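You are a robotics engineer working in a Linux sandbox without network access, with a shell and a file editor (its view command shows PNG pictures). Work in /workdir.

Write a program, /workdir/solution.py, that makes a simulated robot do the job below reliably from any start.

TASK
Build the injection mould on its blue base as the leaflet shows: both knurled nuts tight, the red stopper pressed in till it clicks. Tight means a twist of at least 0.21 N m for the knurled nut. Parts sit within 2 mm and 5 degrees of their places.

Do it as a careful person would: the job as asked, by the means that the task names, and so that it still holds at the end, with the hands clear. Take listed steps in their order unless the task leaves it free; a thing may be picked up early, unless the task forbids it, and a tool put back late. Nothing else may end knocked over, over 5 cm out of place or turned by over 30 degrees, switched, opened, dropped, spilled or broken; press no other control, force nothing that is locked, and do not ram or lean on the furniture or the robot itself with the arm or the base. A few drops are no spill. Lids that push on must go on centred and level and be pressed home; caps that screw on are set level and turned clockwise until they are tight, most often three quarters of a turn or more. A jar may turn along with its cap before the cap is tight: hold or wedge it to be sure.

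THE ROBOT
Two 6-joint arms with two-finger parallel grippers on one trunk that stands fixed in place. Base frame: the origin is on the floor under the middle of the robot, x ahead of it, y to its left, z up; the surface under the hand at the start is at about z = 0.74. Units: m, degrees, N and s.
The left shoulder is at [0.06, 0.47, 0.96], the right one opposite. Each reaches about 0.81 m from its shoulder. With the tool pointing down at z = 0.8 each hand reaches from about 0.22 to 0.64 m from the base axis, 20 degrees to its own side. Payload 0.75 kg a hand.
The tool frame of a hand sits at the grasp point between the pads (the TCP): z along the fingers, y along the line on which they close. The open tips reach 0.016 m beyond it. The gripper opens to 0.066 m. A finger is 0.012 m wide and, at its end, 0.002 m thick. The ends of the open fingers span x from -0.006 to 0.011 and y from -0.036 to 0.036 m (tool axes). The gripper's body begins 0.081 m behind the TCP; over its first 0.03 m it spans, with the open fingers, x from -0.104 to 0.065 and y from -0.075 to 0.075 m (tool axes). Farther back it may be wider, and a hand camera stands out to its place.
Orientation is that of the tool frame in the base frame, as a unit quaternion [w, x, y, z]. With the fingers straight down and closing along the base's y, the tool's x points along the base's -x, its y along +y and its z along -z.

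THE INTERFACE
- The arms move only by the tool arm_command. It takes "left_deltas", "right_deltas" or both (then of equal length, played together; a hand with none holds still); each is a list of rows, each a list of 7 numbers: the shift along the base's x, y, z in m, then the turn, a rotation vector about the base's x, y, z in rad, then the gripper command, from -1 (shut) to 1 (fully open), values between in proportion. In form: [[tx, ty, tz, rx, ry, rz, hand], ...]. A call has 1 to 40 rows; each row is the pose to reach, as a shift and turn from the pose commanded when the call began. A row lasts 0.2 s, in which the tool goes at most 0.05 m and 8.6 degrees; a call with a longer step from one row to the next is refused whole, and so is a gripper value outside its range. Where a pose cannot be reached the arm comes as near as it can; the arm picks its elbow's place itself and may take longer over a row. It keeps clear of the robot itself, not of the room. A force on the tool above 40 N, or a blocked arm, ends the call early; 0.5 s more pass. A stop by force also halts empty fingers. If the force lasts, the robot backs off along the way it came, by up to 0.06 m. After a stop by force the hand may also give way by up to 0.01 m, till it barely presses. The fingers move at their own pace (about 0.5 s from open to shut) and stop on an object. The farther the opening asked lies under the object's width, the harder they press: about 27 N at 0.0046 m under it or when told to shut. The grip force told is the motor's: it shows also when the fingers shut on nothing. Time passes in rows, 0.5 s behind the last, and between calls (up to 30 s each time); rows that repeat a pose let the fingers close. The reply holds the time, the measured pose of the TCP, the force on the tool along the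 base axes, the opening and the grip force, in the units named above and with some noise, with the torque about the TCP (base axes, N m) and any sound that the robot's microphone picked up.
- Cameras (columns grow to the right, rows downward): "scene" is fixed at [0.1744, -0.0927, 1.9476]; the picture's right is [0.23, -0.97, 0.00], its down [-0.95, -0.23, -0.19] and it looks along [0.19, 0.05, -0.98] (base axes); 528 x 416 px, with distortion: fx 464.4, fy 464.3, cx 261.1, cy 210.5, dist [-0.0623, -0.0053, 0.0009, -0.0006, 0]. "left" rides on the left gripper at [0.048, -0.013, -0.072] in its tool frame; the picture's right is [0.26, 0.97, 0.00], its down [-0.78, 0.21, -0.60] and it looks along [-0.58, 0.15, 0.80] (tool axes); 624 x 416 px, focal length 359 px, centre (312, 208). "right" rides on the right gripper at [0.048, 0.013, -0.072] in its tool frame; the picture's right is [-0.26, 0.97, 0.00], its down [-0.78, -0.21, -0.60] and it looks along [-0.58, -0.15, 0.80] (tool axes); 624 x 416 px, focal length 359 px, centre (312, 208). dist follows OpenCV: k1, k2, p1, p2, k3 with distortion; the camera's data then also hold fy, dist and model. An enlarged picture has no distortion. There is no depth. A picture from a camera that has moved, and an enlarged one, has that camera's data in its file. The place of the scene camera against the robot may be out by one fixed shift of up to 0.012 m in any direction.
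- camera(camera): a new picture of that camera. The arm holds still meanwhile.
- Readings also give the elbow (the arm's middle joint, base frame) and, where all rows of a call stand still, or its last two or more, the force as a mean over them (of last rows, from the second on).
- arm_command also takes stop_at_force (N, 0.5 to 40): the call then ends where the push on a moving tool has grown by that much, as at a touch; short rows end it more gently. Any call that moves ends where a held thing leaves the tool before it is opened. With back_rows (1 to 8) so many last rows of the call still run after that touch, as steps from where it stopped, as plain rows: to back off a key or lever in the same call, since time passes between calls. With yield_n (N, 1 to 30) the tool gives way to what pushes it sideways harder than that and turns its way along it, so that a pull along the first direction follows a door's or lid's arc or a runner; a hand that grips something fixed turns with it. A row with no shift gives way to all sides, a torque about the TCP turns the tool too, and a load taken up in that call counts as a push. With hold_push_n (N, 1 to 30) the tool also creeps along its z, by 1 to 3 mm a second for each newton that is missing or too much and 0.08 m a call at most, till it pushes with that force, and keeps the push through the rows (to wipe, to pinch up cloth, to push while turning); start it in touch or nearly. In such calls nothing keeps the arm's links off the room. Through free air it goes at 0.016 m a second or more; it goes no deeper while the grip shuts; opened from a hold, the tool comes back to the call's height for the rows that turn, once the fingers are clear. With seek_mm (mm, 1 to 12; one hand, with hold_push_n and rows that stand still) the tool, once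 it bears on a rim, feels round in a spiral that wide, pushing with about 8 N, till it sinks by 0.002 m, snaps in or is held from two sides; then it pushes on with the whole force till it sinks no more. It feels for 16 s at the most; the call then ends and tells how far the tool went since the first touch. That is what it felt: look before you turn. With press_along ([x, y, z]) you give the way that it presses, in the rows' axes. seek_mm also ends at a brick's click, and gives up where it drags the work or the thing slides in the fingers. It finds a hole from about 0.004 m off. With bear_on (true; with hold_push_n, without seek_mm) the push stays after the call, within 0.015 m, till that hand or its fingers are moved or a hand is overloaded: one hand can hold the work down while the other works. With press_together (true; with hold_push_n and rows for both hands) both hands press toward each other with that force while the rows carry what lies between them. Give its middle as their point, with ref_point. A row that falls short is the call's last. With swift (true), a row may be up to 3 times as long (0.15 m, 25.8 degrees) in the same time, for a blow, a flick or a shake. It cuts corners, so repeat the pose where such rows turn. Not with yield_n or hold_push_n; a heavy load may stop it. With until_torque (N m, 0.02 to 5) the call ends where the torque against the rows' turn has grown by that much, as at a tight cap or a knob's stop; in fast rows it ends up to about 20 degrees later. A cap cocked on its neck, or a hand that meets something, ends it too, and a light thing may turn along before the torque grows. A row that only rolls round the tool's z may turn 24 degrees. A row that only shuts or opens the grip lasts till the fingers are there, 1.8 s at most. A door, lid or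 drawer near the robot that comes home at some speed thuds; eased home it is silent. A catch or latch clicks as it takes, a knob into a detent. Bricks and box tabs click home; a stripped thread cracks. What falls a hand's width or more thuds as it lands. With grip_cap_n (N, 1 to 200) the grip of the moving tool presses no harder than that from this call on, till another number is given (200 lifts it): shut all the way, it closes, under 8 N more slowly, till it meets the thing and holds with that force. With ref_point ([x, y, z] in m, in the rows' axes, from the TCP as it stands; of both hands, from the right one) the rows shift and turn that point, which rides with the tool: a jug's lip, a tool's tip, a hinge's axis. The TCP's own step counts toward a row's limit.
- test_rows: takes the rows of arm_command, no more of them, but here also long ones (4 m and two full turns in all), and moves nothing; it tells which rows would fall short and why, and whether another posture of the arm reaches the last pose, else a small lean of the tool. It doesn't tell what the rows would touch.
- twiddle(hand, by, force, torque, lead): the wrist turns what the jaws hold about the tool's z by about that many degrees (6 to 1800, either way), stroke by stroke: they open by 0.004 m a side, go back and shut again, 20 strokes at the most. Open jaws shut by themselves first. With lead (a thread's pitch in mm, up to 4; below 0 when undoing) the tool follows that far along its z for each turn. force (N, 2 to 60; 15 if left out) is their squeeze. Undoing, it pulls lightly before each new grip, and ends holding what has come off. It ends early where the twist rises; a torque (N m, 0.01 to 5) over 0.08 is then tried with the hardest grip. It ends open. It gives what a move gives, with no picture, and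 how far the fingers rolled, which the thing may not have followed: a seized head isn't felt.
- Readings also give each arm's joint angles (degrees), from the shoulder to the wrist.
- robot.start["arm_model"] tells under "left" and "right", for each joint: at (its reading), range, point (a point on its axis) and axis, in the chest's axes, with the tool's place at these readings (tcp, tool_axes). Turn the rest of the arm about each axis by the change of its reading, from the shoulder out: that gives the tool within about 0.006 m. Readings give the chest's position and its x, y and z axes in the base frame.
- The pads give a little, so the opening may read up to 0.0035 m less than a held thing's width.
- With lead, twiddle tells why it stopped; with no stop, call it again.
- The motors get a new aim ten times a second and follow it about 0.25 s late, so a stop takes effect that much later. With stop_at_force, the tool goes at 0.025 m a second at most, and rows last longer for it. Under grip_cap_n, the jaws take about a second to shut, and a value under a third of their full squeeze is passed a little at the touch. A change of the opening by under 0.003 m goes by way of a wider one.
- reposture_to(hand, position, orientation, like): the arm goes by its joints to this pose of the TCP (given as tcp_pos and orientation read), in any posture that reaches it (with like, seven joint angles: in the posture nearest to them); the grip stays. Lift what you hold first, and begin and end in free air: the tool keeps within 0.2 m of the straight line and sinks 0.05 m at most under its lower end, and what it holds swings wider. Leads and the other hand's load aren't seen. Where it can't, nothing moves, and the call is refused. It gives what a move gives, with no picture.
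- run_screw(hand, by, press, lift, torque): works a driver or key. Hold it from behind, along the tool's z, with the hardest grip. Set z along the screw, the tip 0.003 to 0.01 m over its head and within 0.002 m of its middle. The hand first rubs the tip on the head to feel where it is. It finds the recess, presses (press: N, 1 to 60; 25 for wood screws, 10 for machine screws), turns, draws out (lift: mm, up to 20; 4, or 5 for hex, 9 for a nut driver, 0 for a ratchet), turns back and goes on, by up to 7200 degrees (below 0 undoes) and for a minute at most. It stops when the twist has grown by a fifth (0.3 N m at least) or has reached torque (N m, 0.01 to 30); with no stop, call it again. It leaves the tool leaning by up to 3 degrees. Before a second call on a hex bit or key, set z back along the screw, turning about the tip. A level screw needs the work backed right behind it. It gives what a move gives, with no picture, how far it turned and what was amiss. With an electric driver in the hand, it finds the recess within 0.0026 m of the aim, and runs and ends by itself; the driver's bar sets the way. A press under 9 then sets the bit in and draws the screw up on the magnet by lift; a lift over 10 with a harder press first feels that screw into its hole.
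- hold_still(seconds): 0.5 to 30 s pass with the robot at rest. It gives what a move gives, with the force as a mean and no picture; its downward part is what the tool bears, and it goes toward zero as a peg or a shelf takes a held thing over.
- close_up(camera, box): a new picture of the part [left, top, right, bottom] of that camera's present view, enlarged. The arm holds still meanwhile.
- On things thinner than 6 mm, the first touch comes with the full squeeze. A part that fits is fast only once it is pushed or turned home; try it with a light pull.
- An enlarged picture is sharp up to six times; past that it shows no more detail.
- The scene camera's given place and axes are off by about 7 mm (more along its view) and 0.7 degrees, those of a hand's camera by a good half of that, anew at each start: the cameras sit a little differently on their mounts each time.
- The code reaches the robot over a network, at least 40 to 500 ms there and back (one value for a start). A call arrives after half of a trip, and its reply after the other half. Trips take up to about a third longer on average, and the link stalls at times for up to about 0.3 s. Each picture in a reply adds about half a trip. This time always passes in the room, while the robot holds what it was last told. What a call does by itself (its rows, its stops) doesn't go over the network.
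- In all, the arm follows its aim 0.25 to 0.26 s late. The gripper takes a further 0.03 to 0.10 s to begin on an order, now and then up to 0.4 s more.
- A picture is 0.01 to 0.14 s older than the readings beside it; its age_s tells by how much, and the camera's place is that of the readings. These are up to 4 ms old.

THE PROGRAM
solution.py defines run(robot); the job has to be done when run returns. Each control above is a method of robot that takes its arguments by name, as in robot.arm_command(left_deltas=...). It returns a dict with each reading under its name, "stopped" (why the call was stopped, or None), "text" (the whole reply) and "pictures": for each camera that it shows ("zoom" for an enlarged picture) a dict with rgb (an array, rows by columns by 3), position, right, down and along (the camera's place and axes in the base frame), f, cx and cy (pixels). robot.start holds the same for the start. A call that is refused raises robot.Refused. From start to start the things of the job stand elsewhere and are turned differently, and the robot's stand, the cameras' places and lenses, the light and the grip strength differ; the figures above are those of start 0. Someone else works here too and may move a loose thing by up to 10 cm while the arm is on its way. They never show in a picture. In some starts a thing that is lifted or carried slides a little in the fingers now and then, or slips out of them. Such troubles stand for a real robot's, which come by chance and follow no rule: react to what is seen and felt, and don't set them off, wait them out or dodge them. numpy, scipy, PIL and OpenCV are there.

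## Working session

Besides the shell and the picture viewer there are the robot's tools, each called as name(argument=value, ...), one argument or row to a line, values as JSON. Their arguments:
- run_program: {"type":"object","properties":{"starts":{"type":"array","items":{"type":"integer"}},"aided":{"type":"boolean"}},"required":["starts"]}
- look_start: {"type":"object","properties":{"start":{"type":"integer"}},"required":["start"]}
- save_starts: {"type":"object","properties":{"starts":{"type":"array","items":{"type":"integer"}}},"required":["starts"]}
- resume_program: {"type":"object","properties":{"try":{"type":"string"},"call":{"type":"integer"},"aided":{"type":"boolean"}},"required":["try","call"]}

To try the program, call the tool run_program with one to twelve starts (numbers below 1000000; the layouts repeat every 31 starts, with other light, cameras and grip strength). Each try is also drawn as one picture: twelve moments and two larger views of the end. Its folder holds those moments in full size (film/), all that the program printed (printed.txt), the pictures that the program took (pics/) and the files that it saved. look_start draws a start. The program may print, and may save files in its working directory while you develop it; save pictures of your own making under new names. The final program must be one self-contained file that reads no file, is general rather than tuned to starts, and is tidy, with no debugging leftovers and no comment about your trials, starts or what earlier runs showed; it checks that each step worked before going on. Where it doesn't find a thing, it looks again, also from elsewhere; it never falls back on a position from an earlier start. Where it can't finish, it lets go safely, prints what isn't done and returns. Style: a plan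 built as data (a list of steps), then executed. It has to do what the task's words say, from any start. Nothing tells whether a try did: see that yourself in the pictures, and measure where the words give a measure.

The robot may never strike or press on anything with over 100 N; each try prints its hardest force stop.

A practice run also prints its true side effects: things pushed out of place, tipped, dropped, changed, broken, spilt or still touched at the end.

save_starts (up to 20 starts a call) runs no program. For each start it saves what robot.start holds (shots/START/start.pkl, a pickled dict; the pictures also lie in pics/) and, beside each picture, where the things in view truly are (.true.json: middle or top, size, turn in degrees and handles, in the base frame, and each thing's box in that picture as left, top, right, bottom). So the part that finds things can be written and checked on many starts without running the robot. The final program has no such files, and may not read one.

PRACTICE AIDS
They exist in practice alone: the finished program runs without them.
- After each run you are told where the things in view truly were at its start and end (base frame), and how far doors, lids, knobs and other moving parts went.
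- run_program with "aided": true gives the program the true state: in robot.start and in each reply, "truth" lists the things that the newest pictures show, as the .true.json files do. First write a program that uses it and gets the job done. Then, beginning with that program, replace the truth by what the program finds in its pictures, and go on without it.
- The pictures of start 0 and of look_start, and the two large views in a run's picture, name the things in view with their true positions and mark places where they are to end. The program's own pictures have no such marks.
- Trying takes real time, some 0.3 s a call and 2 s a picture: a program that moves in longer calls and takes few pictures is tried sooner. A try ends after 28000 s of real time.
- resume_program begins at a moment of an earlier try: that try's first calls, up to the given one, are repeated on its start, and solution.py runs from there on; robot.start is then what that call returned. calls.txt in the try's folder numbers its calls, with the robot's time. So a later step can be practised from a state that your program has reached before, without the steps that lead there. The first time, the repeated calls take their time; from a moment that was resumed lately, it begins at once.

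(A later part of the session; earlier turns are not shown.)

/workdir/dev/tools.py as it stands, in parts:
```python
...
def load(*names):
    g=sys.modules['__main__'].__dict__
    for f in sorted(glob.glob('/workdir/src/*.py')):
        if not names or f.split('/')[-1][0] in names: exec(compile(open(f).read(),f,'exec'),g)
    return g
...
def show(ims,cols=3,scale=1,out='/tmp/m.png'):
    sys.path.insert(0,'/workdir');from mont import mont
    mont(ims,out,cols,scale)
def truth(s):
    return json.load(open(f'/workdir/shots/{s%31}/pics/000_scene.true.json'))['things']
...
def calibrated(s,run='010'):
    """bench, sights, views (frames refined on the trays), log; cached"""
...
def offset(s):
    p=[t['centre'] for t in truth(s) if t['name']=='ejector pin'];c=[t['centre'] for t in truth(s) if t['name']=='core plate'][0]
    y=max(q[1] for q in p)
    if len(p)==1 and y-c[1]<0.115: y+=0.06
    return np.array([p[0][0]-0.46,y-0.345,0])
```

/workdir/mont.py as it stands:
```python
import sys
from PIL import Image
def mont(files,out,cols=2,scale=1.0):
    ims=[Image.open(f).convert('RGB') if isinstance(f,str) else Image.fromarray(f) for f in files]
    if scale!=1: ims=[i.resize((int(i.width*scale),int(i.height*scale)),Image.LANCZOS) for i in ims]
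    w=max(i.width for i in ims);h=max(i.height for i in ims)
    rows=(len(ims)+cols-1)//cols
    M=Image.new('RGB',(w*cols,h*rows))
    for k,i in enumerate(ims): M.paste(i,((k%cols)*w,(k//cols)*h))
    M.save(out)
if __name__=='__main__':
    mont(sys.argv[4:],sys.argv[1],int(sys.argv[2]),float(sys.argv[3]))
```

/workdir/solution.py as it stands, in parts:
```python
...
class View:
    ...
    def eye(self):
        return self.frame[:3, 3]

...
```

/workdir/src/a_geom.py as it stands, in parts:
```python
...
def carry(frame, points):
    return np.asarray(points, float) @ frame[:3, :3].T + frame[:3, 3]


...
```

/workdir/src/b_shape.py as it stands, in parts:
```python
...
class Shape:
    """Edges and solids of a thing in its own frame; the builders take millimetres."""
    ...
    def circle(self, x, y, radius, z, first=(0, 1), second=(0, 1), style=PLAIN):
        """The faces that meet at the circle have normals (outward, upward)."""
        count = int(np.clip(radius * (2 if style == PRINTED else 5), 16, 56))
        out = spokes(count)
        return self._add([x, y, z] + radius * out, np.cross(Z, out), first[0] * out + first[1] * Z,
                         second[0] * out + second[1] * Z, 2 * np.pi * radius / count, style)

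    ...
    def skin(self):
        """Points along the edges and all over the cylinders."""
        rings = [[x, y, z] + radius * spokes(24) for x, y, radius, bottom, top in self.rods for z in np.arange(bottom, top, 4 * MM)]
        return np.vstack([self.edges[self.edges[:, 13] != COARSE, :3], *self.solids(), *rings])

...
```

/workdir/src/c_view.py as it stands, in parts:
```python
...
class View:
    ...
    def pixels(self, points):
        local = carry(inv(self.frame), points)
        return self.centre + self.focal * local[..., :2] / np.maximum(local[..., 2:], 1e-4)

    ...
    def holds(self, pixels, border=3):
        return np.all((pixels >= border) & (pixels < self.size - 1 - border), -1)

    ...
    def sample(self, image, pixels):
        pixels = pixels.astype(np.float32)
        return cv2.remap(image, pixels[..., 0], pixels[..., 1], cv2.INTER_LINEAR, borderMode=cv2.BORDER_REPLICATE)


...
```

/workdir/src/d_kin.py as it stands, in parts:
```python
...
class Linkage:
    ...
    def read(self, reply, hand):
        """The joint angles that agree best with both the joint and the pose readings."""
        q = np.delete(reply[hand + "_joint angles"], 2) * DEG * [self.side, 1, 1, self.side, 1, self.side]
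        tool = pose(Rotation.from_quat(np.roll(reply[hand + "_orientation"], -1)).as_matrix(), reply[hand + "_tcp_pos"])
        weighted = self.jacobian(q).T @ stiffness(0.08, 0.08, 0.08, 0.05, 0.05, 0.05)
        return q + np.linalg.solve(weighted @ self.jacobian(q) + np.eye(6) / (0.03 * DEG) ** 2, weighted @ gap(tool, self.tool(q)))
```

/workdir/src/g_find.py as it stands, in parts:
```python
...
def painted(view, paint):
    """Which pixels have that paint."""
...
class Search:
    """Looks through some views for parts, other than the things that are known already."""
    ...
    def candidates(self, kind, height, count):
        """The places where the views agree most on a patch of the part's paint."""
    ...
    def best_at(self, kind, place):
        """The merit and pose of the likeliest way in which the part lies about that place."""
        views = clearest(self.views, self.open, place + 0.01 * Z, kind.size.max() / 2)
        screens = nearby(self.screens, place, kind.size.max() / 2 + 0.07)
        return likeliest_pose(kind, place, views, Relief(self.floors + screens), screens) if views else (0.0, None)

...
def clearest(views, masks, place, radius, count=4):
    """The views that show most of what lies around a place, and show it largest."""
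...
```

```bash
cd /workdir && cat src/g_find.py dev/findtest.py dev/rec.py dev/tools.py dev/x1.py; tail -60 solution.py
```

```text
# ---------------------------------------------------------------- finding parts

# Log ratios of red to green and of green to blue, against the table's.
HUES = {"blue": (-0.3, -0.47), "red": (0.81, 0.08), "orange": (0.47, 0.34), "yellow": (0.17, 0.58), "green": (-0.57, 0.39)}


class Relief:
    """The height of the highest thing over each square of a grid on the table."""

    STEP, CORNER, CELLS = 1.5 * MM, np.array([0.0, -0.8]), (700, 1100)

    def __init__(self, things):
        self.heights = np.full(self.CELLS, TABLE, np.float32)
        solids = [carry(frame, corners) for shape, frame in things for corners in shape.solids()]
        for corners in sorted(solids, key=lambda c: c[:, 2].max()):
            fill(self.heights, ((corners[:, :2] - self.CORNER) / self.STEP)[:, ::-1], float(corners[:, 2].max()))
        self.grown = {0: self.heights}

    def under(self, points, margin=0):
        """The greatest height within margin (mm) of each point."""
        if margin not in self.grown:
            self.grown[margin] = cv2.dilate(self.heights, disc(2 * round(margin * MM / self.STEP) + 1))
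        cells = np.clip(((points[..., :2] - self.CORNER) / self.STEP + 0.5).astype(int), 0, np.subtract(self.CELLS, 1))
        return self.grown[margin][cells[..., 0], cells[..., 1]]

    def clearance(self, frames, points, margin):
        """How far the points, carried by each of the frames, could sink before they touch."""
        points = points @ np.swapaxes(frames[..., :3, :3], -1, -2) + frames[..., None, :3, 3]
        return (points[..., 2] - self.under(points, margin)).min(-1)


def disc(across):
    return cv2.getStructuringElement(cv2.MORPH_ELLIPSE, (int(across) // 2 * 2 + 1,) * 2)


def painted(view, paint):
    """Which pixels have that paint."""
    if paint not in view.masks:
        table, trays = view.backdrop
        red, green, blue = cv2.split(np.log((cv2.blur(view.tone, (3, 3)) - 15) / (table - 15)).astype(np.float32))
        a, b, light = red - green, green - blue, (red + green + blue) / 3
        scale = view.focal * MM / (view.eye[2] - TABLE + 0.03)
        if paint in HUES:
            x, y = np.divide(HUES[paint], norm(HUES[paint]) ** 2)
            mask = (a * x + b * y > 0.45) & (np.abs(b * x - a * y) < 0.3 * (a * x + b * y)) & ((paint != "green") | (b > 0.235))
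        elif paint == "black":
            mask = (light < -0.45) & (np.abs(b) < 0.14) & (a < 0.12) & (a > np.where(light < -1.1, -0.36, -0.12))
        else:
            sharp = (cv2.morphologyEx(light, cv2.MORPH_GRADIENT, disc(3)) > 0.07).astype(np.uint8)
            apart = cv2.morphologyEx(sharp, cv2.MORPH_CLOSE, disc(9 * scale)) | view.silhouette(trays, np.eye(4))
            mask = (np.abs(a + 0.02) < 0.13) & (np.abs(b + 0.03) < 0.1) & (light > -1.0) & ((apart > 0) | (cv2.blur(b, (5, 5)) < -0.028))
        view.masks[paint] = cv2.morphologyEx(mask.astype(np.uint8), cv2.MORPH_OPEN, disc(max(3, (6 if paint == "steel" else 2) * scale)))
    return view.masks[paint]


class Search:
    """Looks through some views for parts, other than the things that are known already."""

    def __init__(self, views, bench, floors, known):
        self.views, self.screens = views, []
        self.open = [view.free.copy() for view in views]
        local = np.stack(np.mgrid[-0.23:0.34:0.002, -0.52:0.68:0.002, 0:1], -1)[:, :, 0]
        self.allowed = on_table(local, -0.003)
        self.floor = carry(bench, local)
        self.floor[..., 2] = Relief(floors).under(self.floor)
        self.floors = floors
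        for shape, frame in known:
            self.explain(shape, frame)

    def explain(self, shape, frame):
        self.screens.append((shape, frame))
        for view, mask in zip(self.views, self.open):
            mask[cv2.dilate(view.silhouette(shape, frame), np.ones((5, 5), np.uint8)) > 0] = 0

    def candidates(self, kind, height, count):
        """The places where the views agree most on a patch of the part's paint."""
        points = self.floor + Z * height
        votes, seen = np.zeros((2, *points.shape[:2]), np.float32)
        for view, mask in zip(self.views, self.open):
            pixels = view.pixels(points)
            valid = view.holds(pixels) * view.sample(mask, pixels)
            votes += valid * view.sample(painted(view, kind.paint), pixels)
            seen += valid
        share, spread = self.allowed * votes / (seen + 0.5), kind.size[:2].min() / 0.002 * 0.35
        merit = cv2.GaussianBlur(share, (0, 0), spread) - 0.7 * cv2.GaussianBlur(share, (0, 0), 3 * spread)
        for _ in range(count):
            best = np.unravel_index(merit.argmax(), merit.shape)
            if merit[best] < 0.06:
                return
            place = self.floor[best]
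            for _ in range(3):
                near = np.linalg.norm((self.floor - place)[..., :2], axis=2) < 0.6 * kind.size.max()
                place = np.average(self.floor[near], 0, share[near] ** 2 + 1e-6)
                merit[near] = 0
            yield place

    def best_at(self, kind, place):
        """The merit and pose of the likeliest way in which the part lies about that place."""
        views = clearest(self.views, self.open, place + 0.01 * Z, kind.size.max() / 2)
        screens = nearby(self.screens, place, kind.size.max() / 2 + 0.07)
        return likeliest_pose(kind, place, views, Relief(self.floors + screens), screens) if views else (0.0, None)

    def find(self, kinds):
        """A pose for as many of the kinds as can be made out, with the kind and the merit of each."""
        found, wanted = [], sorted(kinds, key=KINDS.index)
        while wanted:
            rivals = [kind for kind in wanted if kind.paint == wanted[0].paint and kind.size.max() > 0.8 * wanted[0].size.max()]
            wanted = [kind for kind in wanted if kind not in rivals]
            options = []
            heights = (0.014, 0.03) if SPRUE in rivals else (min(0.7 * rivals[0].size[2], 0.018),)
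            for place in interleaved([self.candidates(rivals[0], height, len(rivals) + 4) for height in heights]):
                options += [(*self.best_at(kind, place), kind) for kind in dict.fromkeys(rivals)]
                if len(distinct(options, rivals, SURE)) == len(rivals):
                    break
            for merit, frame, kind in distinct(options, rivals, LIKELY):
                found.append((kind, frame, merit))
                self.explain(kind.shape, frame)
        return found


SURE, LIKELY = 0.55, 0.36


def nearby(things, place, radius):
    return [(shape, frame) for shape, frame in things
            if np.linalg.norm((carry(frame, shape.edges[:, :3]) - place)[:, :2], axis=1).min() < radius]


def interleaved(sources):
    """The places from each source in turn, leaving out those that came up before."""
    given = []
    for place in itertools.chain(*itertools.zip_longest(*sources)):
        if place is not None and all(norm(place - other) > 0.005 for other in given):
            given.append(place)
            yield place


def distinct(options, kinds, least):
    """The best options, one for each of the kinds and no two at one place."""
    chosen, kinds = [], list(kinds)
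    for merit, frame, kind in sorted(options, key=lambda option: -option[0]):
        if merit > least and kind in kinds and all(norm(frame[:3, 3] - other[:3, 3]) > 0.9 * kind.size[:2].min() for _, other, _ in chosen):
            chosen.append((merit, frame, kind))
            kinds.remove(kind)
    return chosen


def clearest(views, masks, place, radius, count=4):
    """The views that show most of what lies around a place, and show it largest."""
    def worth(k):
        pixels = views[k].pixels(place + radius * np.vstack([spokes(8), 0.4 * spokes(8)]))[None]
        shown = np.mean(views[k].holds(pixels) * views[k].sample(masks[k], pixels))
        return (shown - 0.3) * (views[k].focal / norm(views[k].eye - place)) ** 0.5
    return [views[k] for k in sorted(range(len(views)), key=worth, reverse=True)[:count] if worth(k) > 0]


def overlap(kind, frame, views):
    """How well the part's silhouettes and the patches of its paint cover each other."""
    both = either = 0
    for view in views:
        inside = view.silhouette(kind.shape, frame)
        rim = 2 * int(0.005 * view.focal / norm(view.eye - frame[:3, 3])) + 1
        paint = painted(view, kind.paint) & cv2.dilate(inside, np.ones((rim, rim), np.uint8))
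        both += cv2.countNonZero(inside & paint & view.free)
        either += cv2.countNonZero((inside | paint) & view.free)
    return both / max(either, 1)


def poised(kind, frame, relief):
    """Whether a part at that pose rests on what lies under it, without sinking into it."""
    points = carry(frame, kind.points)
    inner = carry(frame, kind.points * (1 - 0.005 / kind.size))
    touching = points[points[:, 2] < relief.under(points, 2) + 0.0025] - frame[:3, 3]
    sunk = np.mean(inner[:, 2] < relief.under(inner) - 0.001)
    return len(touching) > 0 and sunk < 0.02 and (touching @ spokes(12).T).max(0).min() > -0.002


def merit_of(kind, found, views, relief):
    covered = min(1, overlap(kind, found.frame, views) / (0.8 if kind.paint in HUES else 0.5))
    return found.score * (0.3 + 0.7 * covered) * (1 if poised(kind, found.frame, relief) else 0.82)


def lies(kind):
    """The turns in which a part may rest on a level face, in groups, upright first."""
    yaws = [rot(Z * angle * DEG) for angle in range(0, 180, 20 if kind.size[0] > 0.08 else 30)]
    upright = [np.eye(3)] if kind.round else yaws
    yield upright
    if kind.size[0] < 0.08:
        tips = [Y * 90] + ([] if kind.reversible else [-Y * 90]) + ([] if kind.round else [X * 90])
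        yield [yaw @ rot(tip * DEG) for tip in tips for yaw in yaws]
    if not kind.reversible and kind is not BASE:
        yield [turn @ rot(np.pi * X) for turn in upright]


def likeliest_pose(kind, place, views, relief, screens):
    scale = np.mean([view.focal / norm(view.eye - place) for view in views])
    wide = int(np.clip(0.2 * kind.size.max() * scale, 8, 30))

    def settled(guesses, prior):
        rough = sorted((fit(kind.shape, guess, views[:3], prior, None, screens, (wide, wide * 2 // 3)) for guess in guesses), key=lambda f: -f.score)
        fine = [fit(kind.shape, f.frame, views, prior, None, screens, (wide * 2 // 3, 5, 3)) for f in rough[:2 + len(rough) // 6]]
        return max(((merit_of(kind, f, views, relief), f.frame) for f in fine), key=lambda option: option[0])

    levels = np.unique(relief.under(place + np.vstack([0 * X, spokes(12)]) * (kind.size.max() / 2 + 0.004)))
    options = []
    for rank, turns in enumerate(lies(kind)):
        if all(merit < 0.7 for merit, _ in options):
            merit, frame = settled([kind.resting(turn, np.r_[place[:2], level]) for turn in turns
                                    for level in (levels if kind.size[0] < 0.08 else [relief.under(place)])], stiffness(30, 30, 0.7, 1, 1, 40))
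            options.append((merit - 0.03 * rank, frame))
    if max(merit for merit, _ in options) > 0.15 and (len(levels) > 1 or all(merit < 0.6 for merit, _ in options)):
        guesses = [frame for _, frame in options[:2 if kind.size[0] < 0.08 else 1]]
        if kind.size[0] < 0.08:
            guesses += [kind.resting(rot(way * (35 if kind.round else 25) * DEG) @ frame[:3, :3], np.r_[place[:2], levels[0]])
                        for frame in guesses[:1 if kind.round else 2] for way in spokes(8)]
        merit, frame = settled(guesses, stiffness(30, 30, 5, 25, 25, 40))
        options.append((merit - 0.03, frame))
    return max(options, key=lambda option: option[0])
import sys;sys.path.insert(0,'dev')
from tools import *
load();run=sys.argv[1]
for s in map(int,sys.argv[2:]):
    b,S,V,log=calibrated(s,run);T=truths(log,b,s);t0=time.time();n=len(V)//2
    flat=Shape();flat.hulls=b.trays.hulls;hold=Shape();hold.rods=b.trays.rods
    se=Search(V,b.frame,[(flat,np.eye(4))],[(LEAFLET,find_leaflet(V,b.frame)),(hold,np.eye(4))]+[(PIN.shape,PIN.resting(np.eye(3),p)) for p in b.pins])
    kinds=[k for k in KINDS if k is not PIN]+[SPACER,SPRING,INSERT,BUSH,NUT]
    F=se.find(kinds);out=[];ims=[]
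    for k,f,m in F:
        kinds.remove(k);c=[t for t in T if t['name']==k.name and norm(t['c']-f[:3,3])<.03];tilt=angle_between(f[:3,2],Z)/DEG
        if k.reversible: tilt=min(tilt,180-tilt)
        t=min(c,key=lambda t:norm(t['c']-f[:3,3])) if c else None
        e=norm(t['c']-f[:3,3])/MM if t else -1
        if m<.55 or e>4.5 or (t and abs(tilt-t['tilt'])>5) or (not t and (tilt>5 or k not in(NUT,STOPPER,RING,SPRUE))): out.append('%s m%.2f e%.1f tilt %d/%s'%(k.name,m,e,tilt,t and t['tilt']))
        for v in clearest(V,[v.free for v in V],f[:3,3],k.size.max()/2)[:1]:
            r=k.size.max()*.8*v.focal/norm(v.eye-f[:3,3]);sc=48/r;p=(v.pixels(f[:3,3])+.5)*sc
            im=cv2.getRectSubPix(cv2.resize(v.rgb,None,fx=sc,fy=sc),(96,96),tuple(p))
            for q in (Trace(v,k.shape,f).pixels[::2]+.5)*sc-p+47.5: im[int(np.clip(q[1],0,95)),int(np.clip(q[0],0,95))]=(255,0,255)
            cv2.putText(im,'%d %.2f %d'%(s,m,tilt),(0,10),0,.38,(0,255,255));ims.append(im)
    print(s,'%.0fs'%(time.time()-t0),'MISSING '*bool(kinds),[k.name for k in kinds],' | '.join(out),flush=True)
    show(ims,19,1,f'/tmp/f{s:02d}.png');pickle.dump([(k.name,f,m) for k,f,m in F],open(f'runs/{run}_start{s}/found.pkl','wb'))


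import pickle as _pickle, time as _time, traceback as _tb
class _Rec:
    def __init__(s,robot):
        s._r=robot;s.start=robot.start;s.Refused=robot.Refused;s.log=[('start',{},s._strip(robot.start))];s.t=0
    def _strip(s,r):
        r={k:v for k,v in r.items()}
        r['pictures']={c:{k:v for k,v in p.items() if k!='rgb'} for c,p in r.get('pictures',{}).items()};return r
    def __getattr__(s,n):
        def f(**kw):
            try: r=getattr(s._r,n)(**kw)
            except s._r.Refused as e:
                s.log.append((n,kw,str(e)));raise
            s.log.append((n,kw,s._strip(r)));s.t=r.get('time_s',s.t)
            if r.get('pictures'): _S['pics']+=1
            if r.get('truth'): _S['truth']=r['truth']
            return r
        return f
_S={'pics':0,'notes':[],'lines':[]}
def note(*a,**kw):
    txt=' '.join(np.array2string(x,precision=2,suppress_small=True,max_line_width=300) if isinstance(x,np.ndarray) else '%.2f'%x if isinstance(x,float) else str(x) for x in a)
    r=_S.get('rec')
    _S['lines'].append('%6.1f c%d p%d %s'%(r.t,len(r.log)-1,_S['pics'],txt) if r else txt)
    if _S.get('echo'): print(_S['lines'][-1])
    if kw: _S['notes'].append((len(r.log)-1 if r else 0,_S['pics'],txt,kw))
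_run=run
def run(robot):
    r=_S['rec']=_Rec(robot);t=_time.time();c=_time.process_time()
    try: _run(r)
    except Exception: print(_tb.format_exc()[-900:]);note(_tb.format_exc())
    finally:
        note('real %.0f s cpu %.0f s'%(_time.time()-t,_time.process_time()-c))
        _pickle.dump((r.log,_S['notes']),open('log.pkl','wb'));open('notes.txt','w').write('\n'.join(_S['lines'])+'\n')
import glob,pickle,sys,json,time
def load(*names):
    g=sys.modules['__main__'].__dict__
    for f in sorted(glob.glob('/workdir/src/*.py')):
        if not names or f.split('/')[-1][0] in names: exec(compile(open(f).read(),f,'exec'),g)
    return g
import numpy as np,cv2
np.set_printoptions(suppress=True,linewidth=200,precision=3)
def draw(view,items,scale=1,im=None):
    g=sys.modules['__main__'].__dict__
    if im is None: im=cv2.resize((255*(view.rgb/255.)**0.7).astype(np.uint8),None,fx=scale,fy=scale,interpolation=cv2.INTER_CUBIC)
    for k,(sh,T) in enumerate(items):
        t=g['Trace'](view,sh,T)
        for p in (t.pixels+0.5)*scale-0.5: cv2.circle(im,(int(p[0]*16),int(p[1]*16)),12,[(255,0,255),(0,255,255),(255,255,0)][k%3],-1,cv2.LINE_AA,4)
    return im
def show(ims,cols=3,scale=1,out='/tmp/m.png'):
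    sys.path.insert(0,'/workdir');from mont import mont
    mont(ims,out,cols,scale)
def truth(s):
    return json.load(open(f'/workdir/shots/{s%31}/pics/000_scene.true.json'))['things']
def pic(run,n,dark=True):
    g=sys.modules['__main__'].__dict__
    f=glob.glob(f'/workdir/runs/{run}/pics/{n}*.png')[0]
    c=json.load(open(f[:-3]+'json'));c['rgb']=cv2.imread(f)[...,::-1];v=g['View'](c)
    if dark:
        m=(v.rgb.max(2)>42).astype(np.uint8);v.free=cv2.erode(m|cv2.morphologyEx(m,cv2.MORPH_CLOSE,np.ones((35,35),np.uint8)),np.ones((7,7),np.uint8))
    return v
def measure(build,par,obs,sig=1.5,reaches=(12,8,6,4,3,3,2),pri=(20,20,20,8,8,8)):
    """obs: list of [view,frame]; returns refined params"""
    from scipy.spatial import cKDTree
    g=sys.modules['__main__'].__dict__
    names=list(par);x0=np.array([par[k] for k in names],float);x=x0.copy();n=len(x);P=g['stiffness'](*pri)
    for reach in reaches:
      for wd in (0.7,0.45):
        sh=build(**dict(zip(names,x)));shs=[build(**dict(zip(names,x+0.01*np.eye(n)[k]))) for k in range(n)]
        N=n+6*len(obs);H=np.zeros((N,N));b=np.zeros(N);H[:n,:n]=np.eye(n)/sig**2;b[:n]=(x0-x)/sig**2;sc=[]
        for i,(v,T) in enumerate(obs):
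            t=g['Trace'](v,sh,T);t.search(reach);w,tr=t.misses(T,reach*wd);J=np.zeros((len(w),N));J[:,n+6*i:n+6*i+6]=t.slopes(T)
            eye=g['carry'](g['inv'](T),v.eye)
            for k,s2 in enumerate(shs):
                o=s2.outline(eye)[:,:3];d,j=cKDTree(o).query(t.local);ok=d<5e-5
                J[:,k]=ok*((v.pixels(g['carry'](T,o[j]))-t.pixels)*t.across).sum(1)/0.01
            W=J.T*tr*t.weight/(reach*wd*.8)**2;H+=W@J;b+=W@w;H[n+6*i:n+6*i+6,n+6*i:n+6*i+6]+=P;sc.append((t.misses(T,2)[1]*t.weight).sum()/t.weight.sum())
        d=np.linalg.solve(H,b);x+=d[:n]
        for i,o in enumerate(obs): o[1]=g['nudge'](o[1],d[n+6*i:n+6*i+6])
    sd=np.sqrt(np.diag(np.linalg.inv(H)))[:n]
    print(' '.join(f'{k}={a:.2f}({s:.2f})' for k,a,s in zip(names,x,sd)),'scores',np.round(sc,2))
    return build(**dict(zip(names,x)))
import os
if os.path.exists('/tmp/m.png'): os.remove('/tmp/m.png')
def runlog(d):
    """[(call, kwargs, reply)], notes; reply pictures carry 'file'"""
    if not d.startswith('/'): d='/workdir/runs/'+d
    log,notes=pickle.load(open(d+'/log.pkl','rb'))
    files=sorted([f for f in glob.glob(d+'/pics/*.png') if not f.split('/')[-1].startswith('000_')],key=lambda f:int(f.split('/')[-1].split('_')[0]));k=0
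    for n,kw,r in log:
        if isinstance(r,str): continue
        for c,p in r['pictures'].items():
            if n=='start': p['file']=f'{d}/pics/000_{c}.png'
            else: p['file']=files[k] if k<len(files) else None;k+=1
    return log,notes
def rgb(p):
    return dict(p,rgb=cv2.imread(p['file'])[...,::-1])
def note(*a,**kw): print(*[np.round(x,2) if isinstance(x,(np.ndarray,float)) else x for x in a])
def survey(d,n=None):
    g=sys.modules['__main__'].__dict__
    log,_=runlog(d);S=[g['Sight'](log[0][2],h) for h in('left','right')]
    return S,[[g['Shot'](rgb(r['pictures'][h]),s.linkage.read(log[i-1][2],h),log[i-1][2][h+'_grip_width']) for i,(c,kw,r) in enumerate(log) if c=='camera' and kw['camera']==h][:n] for s,h in zip(S,('left','right'))],log
def calibrated(s,run='010'):
    """bench, sights, views (frames refined on the trays), log; cached"""
    g=sys.modules['__main__'].__dict__
    S,shots,log=survey(f'{run}_start{s}');f=f'/workdir/runs/{run}_start{s}/cal.pkl'
    if not os.path.exists(f):
        b=g['calibrate'](S,shots);fr=[g['anchored'](v,b).frame for x,own in zip(S,shots) for v in map(x.view,own)]
        pickle.dump((b,[(x.linkage.errors,x.mount,x.backdrop) for x in S],fr),open(f,'wb'))
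    b,c,fr=pickle.load(open(f,'rb'))
    for x,e in zip(S,c): x.linkage.errors,x.mount,x.backdrop=e
    V=[x.view(sh) for x,own in zip(S,shots) for sh in own]
    for v,F in zip(V,fr): v.frame=F
    return b,S,V,log
os.environ['OMP_NUM_THREADS']='1'
def truths(log,b=None,s=None):
    """all true things seen in a log; centres moved into the calibrated frame when b, s are given"""
    g=sys.modules['__main__'].__dict__;D=[]
    for n,kw,r in log:
        if isinstance(r,str): continue
        for t in r.get('truth') or []:
            if not any(d['name']==t['name'] and np.linalg.norm(np.subtract(d['centre'],t['centre']))<.004 for d in D): D.append(dict(t))
    for t in truth(s) if s is not None else []:
        if not any(d['name']==t['name'] and np.linalg.norm(np.subtract(d['centre'],t['centre']))<.004 for d in D): D.append(dict(t))
    if b is not None:
        for t in D: t['c']=g['carry'](b.frame,np.array(t['centre'])-offset(s)*(1 if s%31 else .5)-[.485,-.025,.74])
    return D
def offset(s):
    p=[t['centre'] for t in truth(s) if t['name']=='ejector pin'];c=[t['centre'] for t in truth(s) if t['name']=='core plate'][0]
    y=max(q[1] for q in p)
    if len(p)==1 and y-c[1]<0.115: y+=0.06
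    return np.array([p[0][0]-0.46,y-0.345,0])
import pickle,time
LOG=[]
class A1:
    def __init__(s,robot,h):
        s.r=robot;s.h=h;s.last=robot.start;s.k=Linkage(robot.start['arm_model'][h],robot.start['chest position']);s.cmd=s.m();s.g=1
    def m(s):
        q=s.last[s.h+'_orientation'];return pose(Rotation.from_quat(q[1:]+q[:1]).as_matrix(),s.last[s.h+'_tcp_pos'])
    def play(s,Ts,g=None,tag='',**kw):
        s.g=s.g if g is None else g
        r=s.r.arm_command(**{s.h+'_deltas':[[float(x) for x in gap(T,s.cmd)]+[s.g] for T in Ts]},**kw);s.last=r;s.cmd=Ts[-1]
        if r['stopped']: print(r['stopped']);s.cmd=s.m()
        LOG.append((tag,s.h,s.cmd,s.m(),{k:v for k,v in r.items() if k not in('text',)}));return r
    def go(s,T,g=None,hold=0,step=0.04,**kw):
        d=gap(T,s.cmd);n=int(max(1,np.ceil(norm(d[:3])/step),np.ceil(norm(d[3:])/DEG/8)))
        return s.play([nudge(s.cmd,d*min(1,k/n)) for k in range(1,n+1+hold)],g,**kw)
    def pic(s,box=None):
        r=s.r.camera(camera=s.h) if box is None else s.r.close_up(camera=s.h,box=box)
        LOG.append(('pic',s.h,s.cmd,s.m(),r));return r
def save(): pickle.dump(LOG,open('log.pkl','wb'))
    def __init__(s,robot,h):
        s.r=robot;s.h=h;s.last=robot.start;s.k=Linkage(robot.start['arm_model'][h],robot.start['chest position']);s.cmd=s.m();s.g=1
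    def m(s):
        q=s.last[s.h+'_orientation'];return pose(Rotation.from_quat(q[1:]+q[:1]).as_matrix(),s.last[s.h+'_tcp_pos'])
    def play(s,Ts,g=None,tag='',**kw):
        s.g=s.g if g is None else g
        r=s.r.arm_command(**{s.h+'_deltas':[[float(x) for x in gap(T,s.cmd)]+[s.g] for T in Ts]},**kw);s.last=r;s.cmd=Ts[-1]
        if r['stopped']: print(r['stopped']);s.cmd=s.m()
        LOG.append((tag,s.h,s.cmd,s.m(),{k:v for k,v in r.items() if k not in('text',)}));return r
    def go(s,T,g=None,hold=0,step=0.04,**kw):
        d=gap(T,s.cmd);n=int(max(1,np.ceil(norm(d[:3])/step),np.ceil(norm(d[3:])/DEG/8)))
        return s.play([nudge(s.cmd,d*min(1,k/n)) for k in range(1,n+1+hold)],g,**kw)
    def pic(s,box=None):
        r=s.r.camera(camera=s.h) if box is None else s.r.close_up(camera=s.h,box=box)
        LOG.append(('pic',s.h,s.cmd,s.m(),r));return r
def save(): pickle.dump(LOG,open('log.pkl','wb'))
SURVEY=[(0.27,0.02,1.03,0,-20),(0.27,0.20,1.03,0,-20),(0.24,0.40,1.03,10,-12),(0.36,0.42,1.0,20,5),(0.43,0.22,1.0,0,-8),(0.45,0.0,1.0,0,-10),(0.42,-0.03,0.98,80,-10),(0.38,0.27,0.98,-70,0)]
def run(robot):
    A=[A1(robot,'left'),A1(robot,'right')]
    park=lambda a:pose(hand_turn(0),a.k.shoulder*[1,1,0]+[0.22,0,1.05])
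    for a in A[::-1]: a.go(park(a),step=0.05-1e-4)
    for a in A:
        for x,y,z,yaw,lean in SURVEY:
            a.go(pose(hand_turn(a.k.side*yaw*DEG,lean*DEG),a.k.shoulder*[1,1,0]+[x,a.k.side*y,z]),hold=1);a.pic()
        a.go(park(a))
    robot.camera(camera='scene')


import pickle as _pickle, time as _time, traceback as _tb
class _Rec:
    def __init__(s,robot):
        s._r=robot;s.start=robot.start;s.Refused=robot.Refused;s.log=[('start',{},s._strip(robot.start))];s.t=0
    def _strip(s,r):
        r={k:v for k,v in r.items()}
        r['pictures']={c:{k:v for k,v in p.items() if k!='rgb'} for c,p in r.get('pictures',{}).items()};return r
    def __getattr__(s,n):
        def f(**kw):
            try: r=getattr(s._r,n)(**kw)
            except s._r.Refused as e:
                s.log.append((n,kw,str(e)));raise
            s.log.append((n,kw,s._strip(r)));s.t=r.get('time_s',s.t)
            if r.get('pictures'): _S['pics']+=1
            if r.get('truth'): _S['truth']=r['truth']
            return r
        return f
_S={'pics':0,'notes':[],'lines':[]}
def note(*a,**kw):
    txt=' '.join(np.array2string(x,precision=2,suppress_small=True,max_line_width=300) if isinstance(x,np.ndarray) else '%.2f'%x if isinstance(x,float) else str(x) for x in a)
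    r=_S.get('rec')
    _S['lines'].append('%6.1f c%d p%d %s'%(r.t,len(r.log)-1,_S['pics'],txt) if r else txt)
    if _S.get('echo'): print(_S['lines'][-1])
    if kw: _S['notes'].append((len(r.log)-1 if r else 0,_S['pics'],txt,kw))
_run=run
def run(robot):
    r=_S['rec']=_Rec(robot);t=_time.time();c=_time.process_time()
    try: _run(r)
    except Exception: print(_tb.format_exc()[-900:]);note(_tb.format_exc())
    finally:
        note('real %.0f s cpu %.0f s'%(_time.time()-t,_time.process_time()-c))
        _pickle.dump((r.log,_S['notes']),open('log.pkl','wb'));open('notes.txt','w').write('\n'.join(_S['lines'])+'\n')
```

```bash
cd /workdir && python3 - <<'E'
import re
s=open('src/g_find.py').read()
s=s.replace("carry(frame, shape.edges[:, :3]) - place)[:, :2], axis=1).min() < radius]","carry(frame, shape.skin()) - place)[:, :2], axis=1).min() < radius]")
open('src/g_find.py','w').write(s)
E
rm -f runs/010_start*/cal.pkl; export OMP_NUM_THREADS=1; (python3 dev/findtest.py 010 0 1 2 3 4 5 & python3 dev/findtest.py 010 6 7 8 9 10 11; wait) 2>&1 | grep -v '^calib' ; python3 mont.py /tmp/m.png 1 1 /tmp/f??.png
```

```text
6 11s  [] guide bush m0.48 e1.2 tilt 0/0
0 14s  [] mould base m0.54 e2.9 tilt 0/0
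7 12s  [] guide bush m0.54 e2.5 tilt 0/0
1 13s  [] return spring m0.52 e1.0 tilt 0/0 | return spring m0.51 e0.6 tilt 0/0
2 12s  [] return spring m0.55 e1.0 tilt 0/0
8 18s  [] knurled nut m0.53 e0.8 tilt 20/24
3 13s  [] return spring m0.51 e1.2 tilt 0/0
9 13s MISSING  ['guide bush'] 
10 13s  [] dust stopper m0.62 e-1.0 tilt 90/None
4 16s  [] knurled nut m0.53 e-1.0 tilt 21/None
11 13s  [] ejector plate m0.74 e2.0 tilt 179/0 | return spring m0.53 e1.6 tilt 0/0 | knurled nut m0.59 e-1.0 tilt 17/None
5 13s  [] return spring m0.51 e0.5 tilt 0/0
```

View /tmp/m.png

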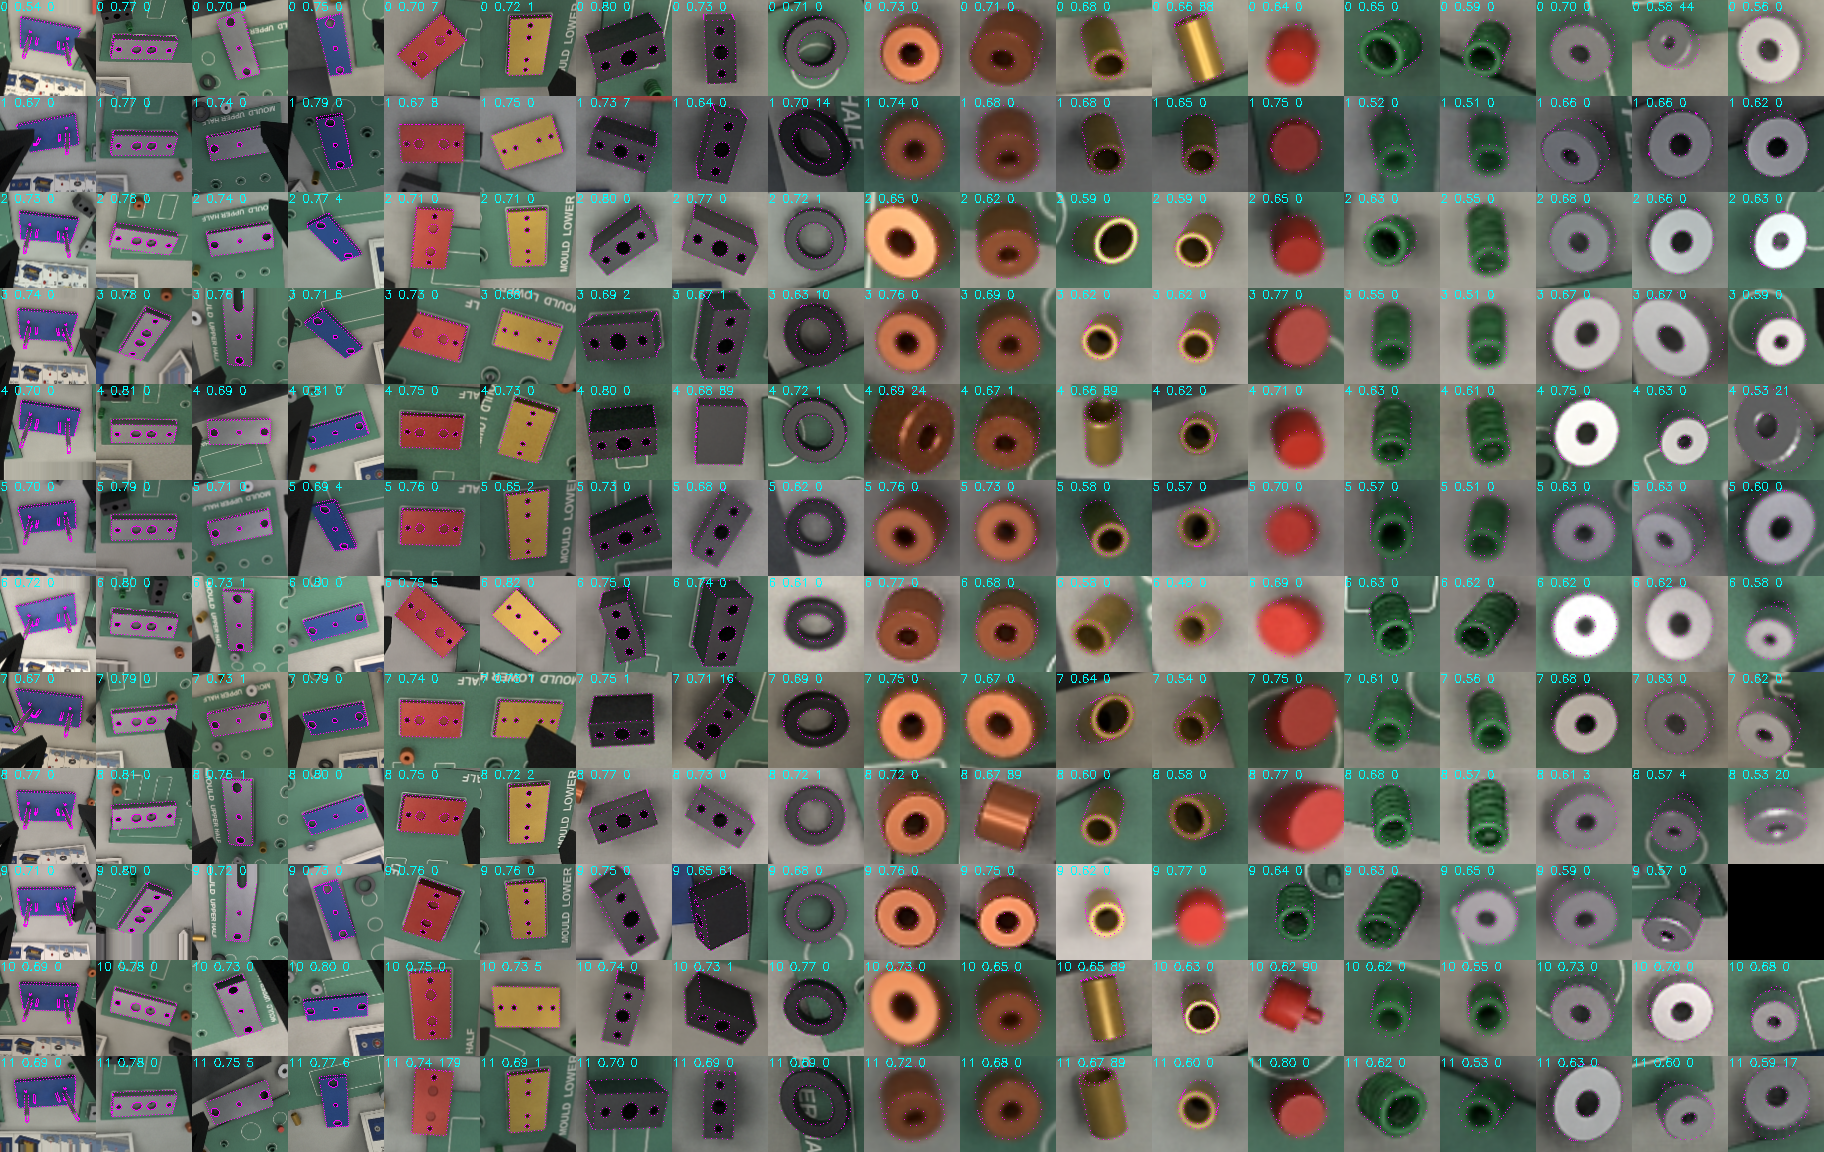

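```bash
cd /workdir && cat > /tmp/t.py <<'E'
import sys;sys.path.insert(0,'dev')
from tools import *
load()
names=set();P=[]
for s in range(31):
    st=pickle.load(open(f'shots/{s}/start.pkl','rb'));P.append(st['left_tcp_pos']+st['right_tcp_pos']+st['chest position'])
    for t in truth(s): names.add(t['name'])
P=np.array(P);print(P.min(0),P.max(0));print(names)
print([ (t['centre'],t['tilt']) for t in truth(9) if t['name']=='guide bush'],offset(9))
A=np.array([np.array(t['centre'])-offset(s)-[.485,-.025,0] for s in range(1,31) for t in truth(s) if 'leaf' not in t['name']]);print(A.min(0),A.max(0))
A=np.array([np.array(t['centre']) for s in range(1,31) for t in truth(s) if 'leaf' not in t['name']]);print(A.min(0),A.max(0))
b,S,V,log=calibrated(9)
g=np.stack(np.mgrid[0.85:0.15:-0.002,0.75:-0.75:-0.002,0:1],-1)[:,:,0]+Z*.75
n=sum(v.holds(v.pixels(g))*v.sample(v.free,v.pixels(g)) for v in V)
im=np.zeros(g.shape,np.uint8)
for v in V:
    p=v.pixels(g);m=(v.holds(p)*v.sample(v.free,p))>0;im[m]=v.sample(v.rgb,p)[m]
im2=cv2.cvtColor((np.minimum(n,4)*60).astype(np.uint8),cv2.COLOR_GRAY2RGB)
for a in A: cv2.circle(im2,(int((.75-a[1])/.002),int((.85-a[0])/.002)),2,(255,0,0),-1)
show([im,im2],2)
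print(log[2][2]['text'])
E
python3 /tmp/t.py
```

```text
[ 0.264  0.002  1.012  0.276 -0.358  1.014 -0.    -0.     0.96 ] [ 0.352  0.171  1.092  0.446 -0.086  1.138  0.     0.     0.96 ]
{'return spring', 'cavity plate', 'spacer block', 'retainer plate', 'core insert', 'locating ring', 'ejector pin', 'top plate', 'core plate', 'mould base', 'guide bush', 'sprue bush', 'ejector plate'}
[([0.371, -0.045, 0.755], 0), ([0.34, -0.332, 0.749], 90)] [0.05 0.   0.  ]
[-0.196 -0.463  0.744] [0.255 0.492 0.803]
[ 0.277 -0.568  0.744] [0.76  0.559 0.803]
time_s: 4.5
left_tcp_pos: [0.2817, 0.4688, 1.0569]
left_orientation: [-0.002, 0.0, 1.0, -0.008]
left_ft_force: [3.3, 0.9, 2.4]
left_moment: [0.01, 0.09, 0.07]
left_grip_width: 0.0659
left_grasp_force: 0.1
left_joint angles: [-0.5, -25.9, 0.0, 115.8, 0.9, 90.4, -0.5]
left_elbow: [-0.0171, 0.4689, 1.256]
right_tcp_pos: [0.2797, -0.4687, 1.0542]
right_orientation: [-0.001, 0.001, 1.0, 0.007]
right_ft_force: [2.7, 0.8, 1.2]
right_moment: [-0.03, 0.05, -0.05]
right_grip_width: 0.0659
right_grasp_force: 0.1
right_joint angles: [-0.3, -26.3, 0.0, 116.6, 0.8, 89.9, -0.3]
right_elbow: [-0.02, -0.4702, 1.2551]
left joints allow a turn about the tool's z of: [170.0, -170.0]
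chest position: [0.0002, -0.0, 0.9599]
chest axes: [[1.0, 0.0, 0.0], [0.0, 1.0, 0.0], [0.0, 0.0, 1.0]]
```

View /tmp/m.png

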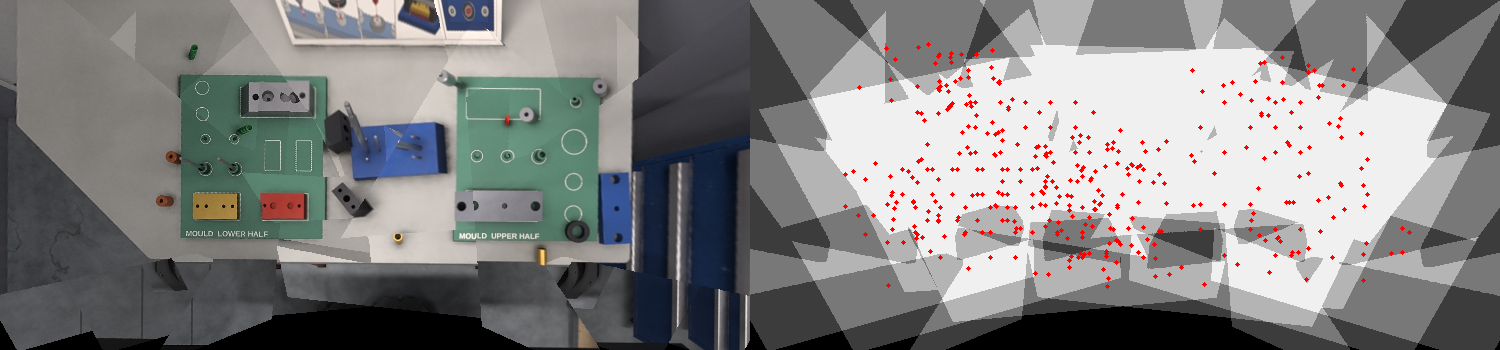

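```bash
cd /workdir && cat > /tmp/t.py <<'E'
import sys;sys.path.insert(0,'dev')
from tools import *
load()
b,S,V,log=calibrated(9)
F=pickle.load(open('runs/010_start9/found.pkl','rb'));K={k.name:k for k in KINDS}
flat=Shape();flat.hulls=b.trays.hulls;hold=Shape();hold.rods=b.trays.rods
se=Search(V,b.frame,[(flat,np.eye(4))],[(hold,np.eye(4))]+[(K[n].shape,f) for n,f,m in F])
for p in se.candidates(BUSH,.018,5):
    m,f=se.best_at(BUSH,p);print(p,m,f[:3,3],f[:3,2])
p=np.array([.34,-.332,.749]);ims=[]
for v in clearest(V,se.open,p,.015,6):
    q=tuple(v.pixels(p));ims+=[cv2.getRectSubPix(v.rgb,(80,80),q),cv2.getRectSubPix(np.dstack([painted(v,'yellow')*255]*3),(80,80),q)]
show(ims,12,1.5)
E
python3 /tmp/t.py
```

```text
[ 0.338 -0.33   0.74 ] 0.35741157757172815 [ 0.338 -0.328  0.749] [0.999 0.048 0.009]
[ 0.822 -0.096  0.74 ] 0.2541708598549842 [ 0.83  -0.094  0.749] [ 0.075  0.997 -0.   ]
[ 0.823 -0.094  0.74 ] 0.2430463369546719 [ 0.827 -0.095  0.751] [ 0.303  0.951 -0.054]
[ 0.822 -0.097  0.74 ] 0.20484886958944135 [ 0.826 -0.105  0.749] [ 0.342  0.94  -0.001]
[ 0.338 -0.33   0.74 ] 0.357393249891786 [ 0.338 -0.328  0.749] [0.999 0.048 0.009]
```

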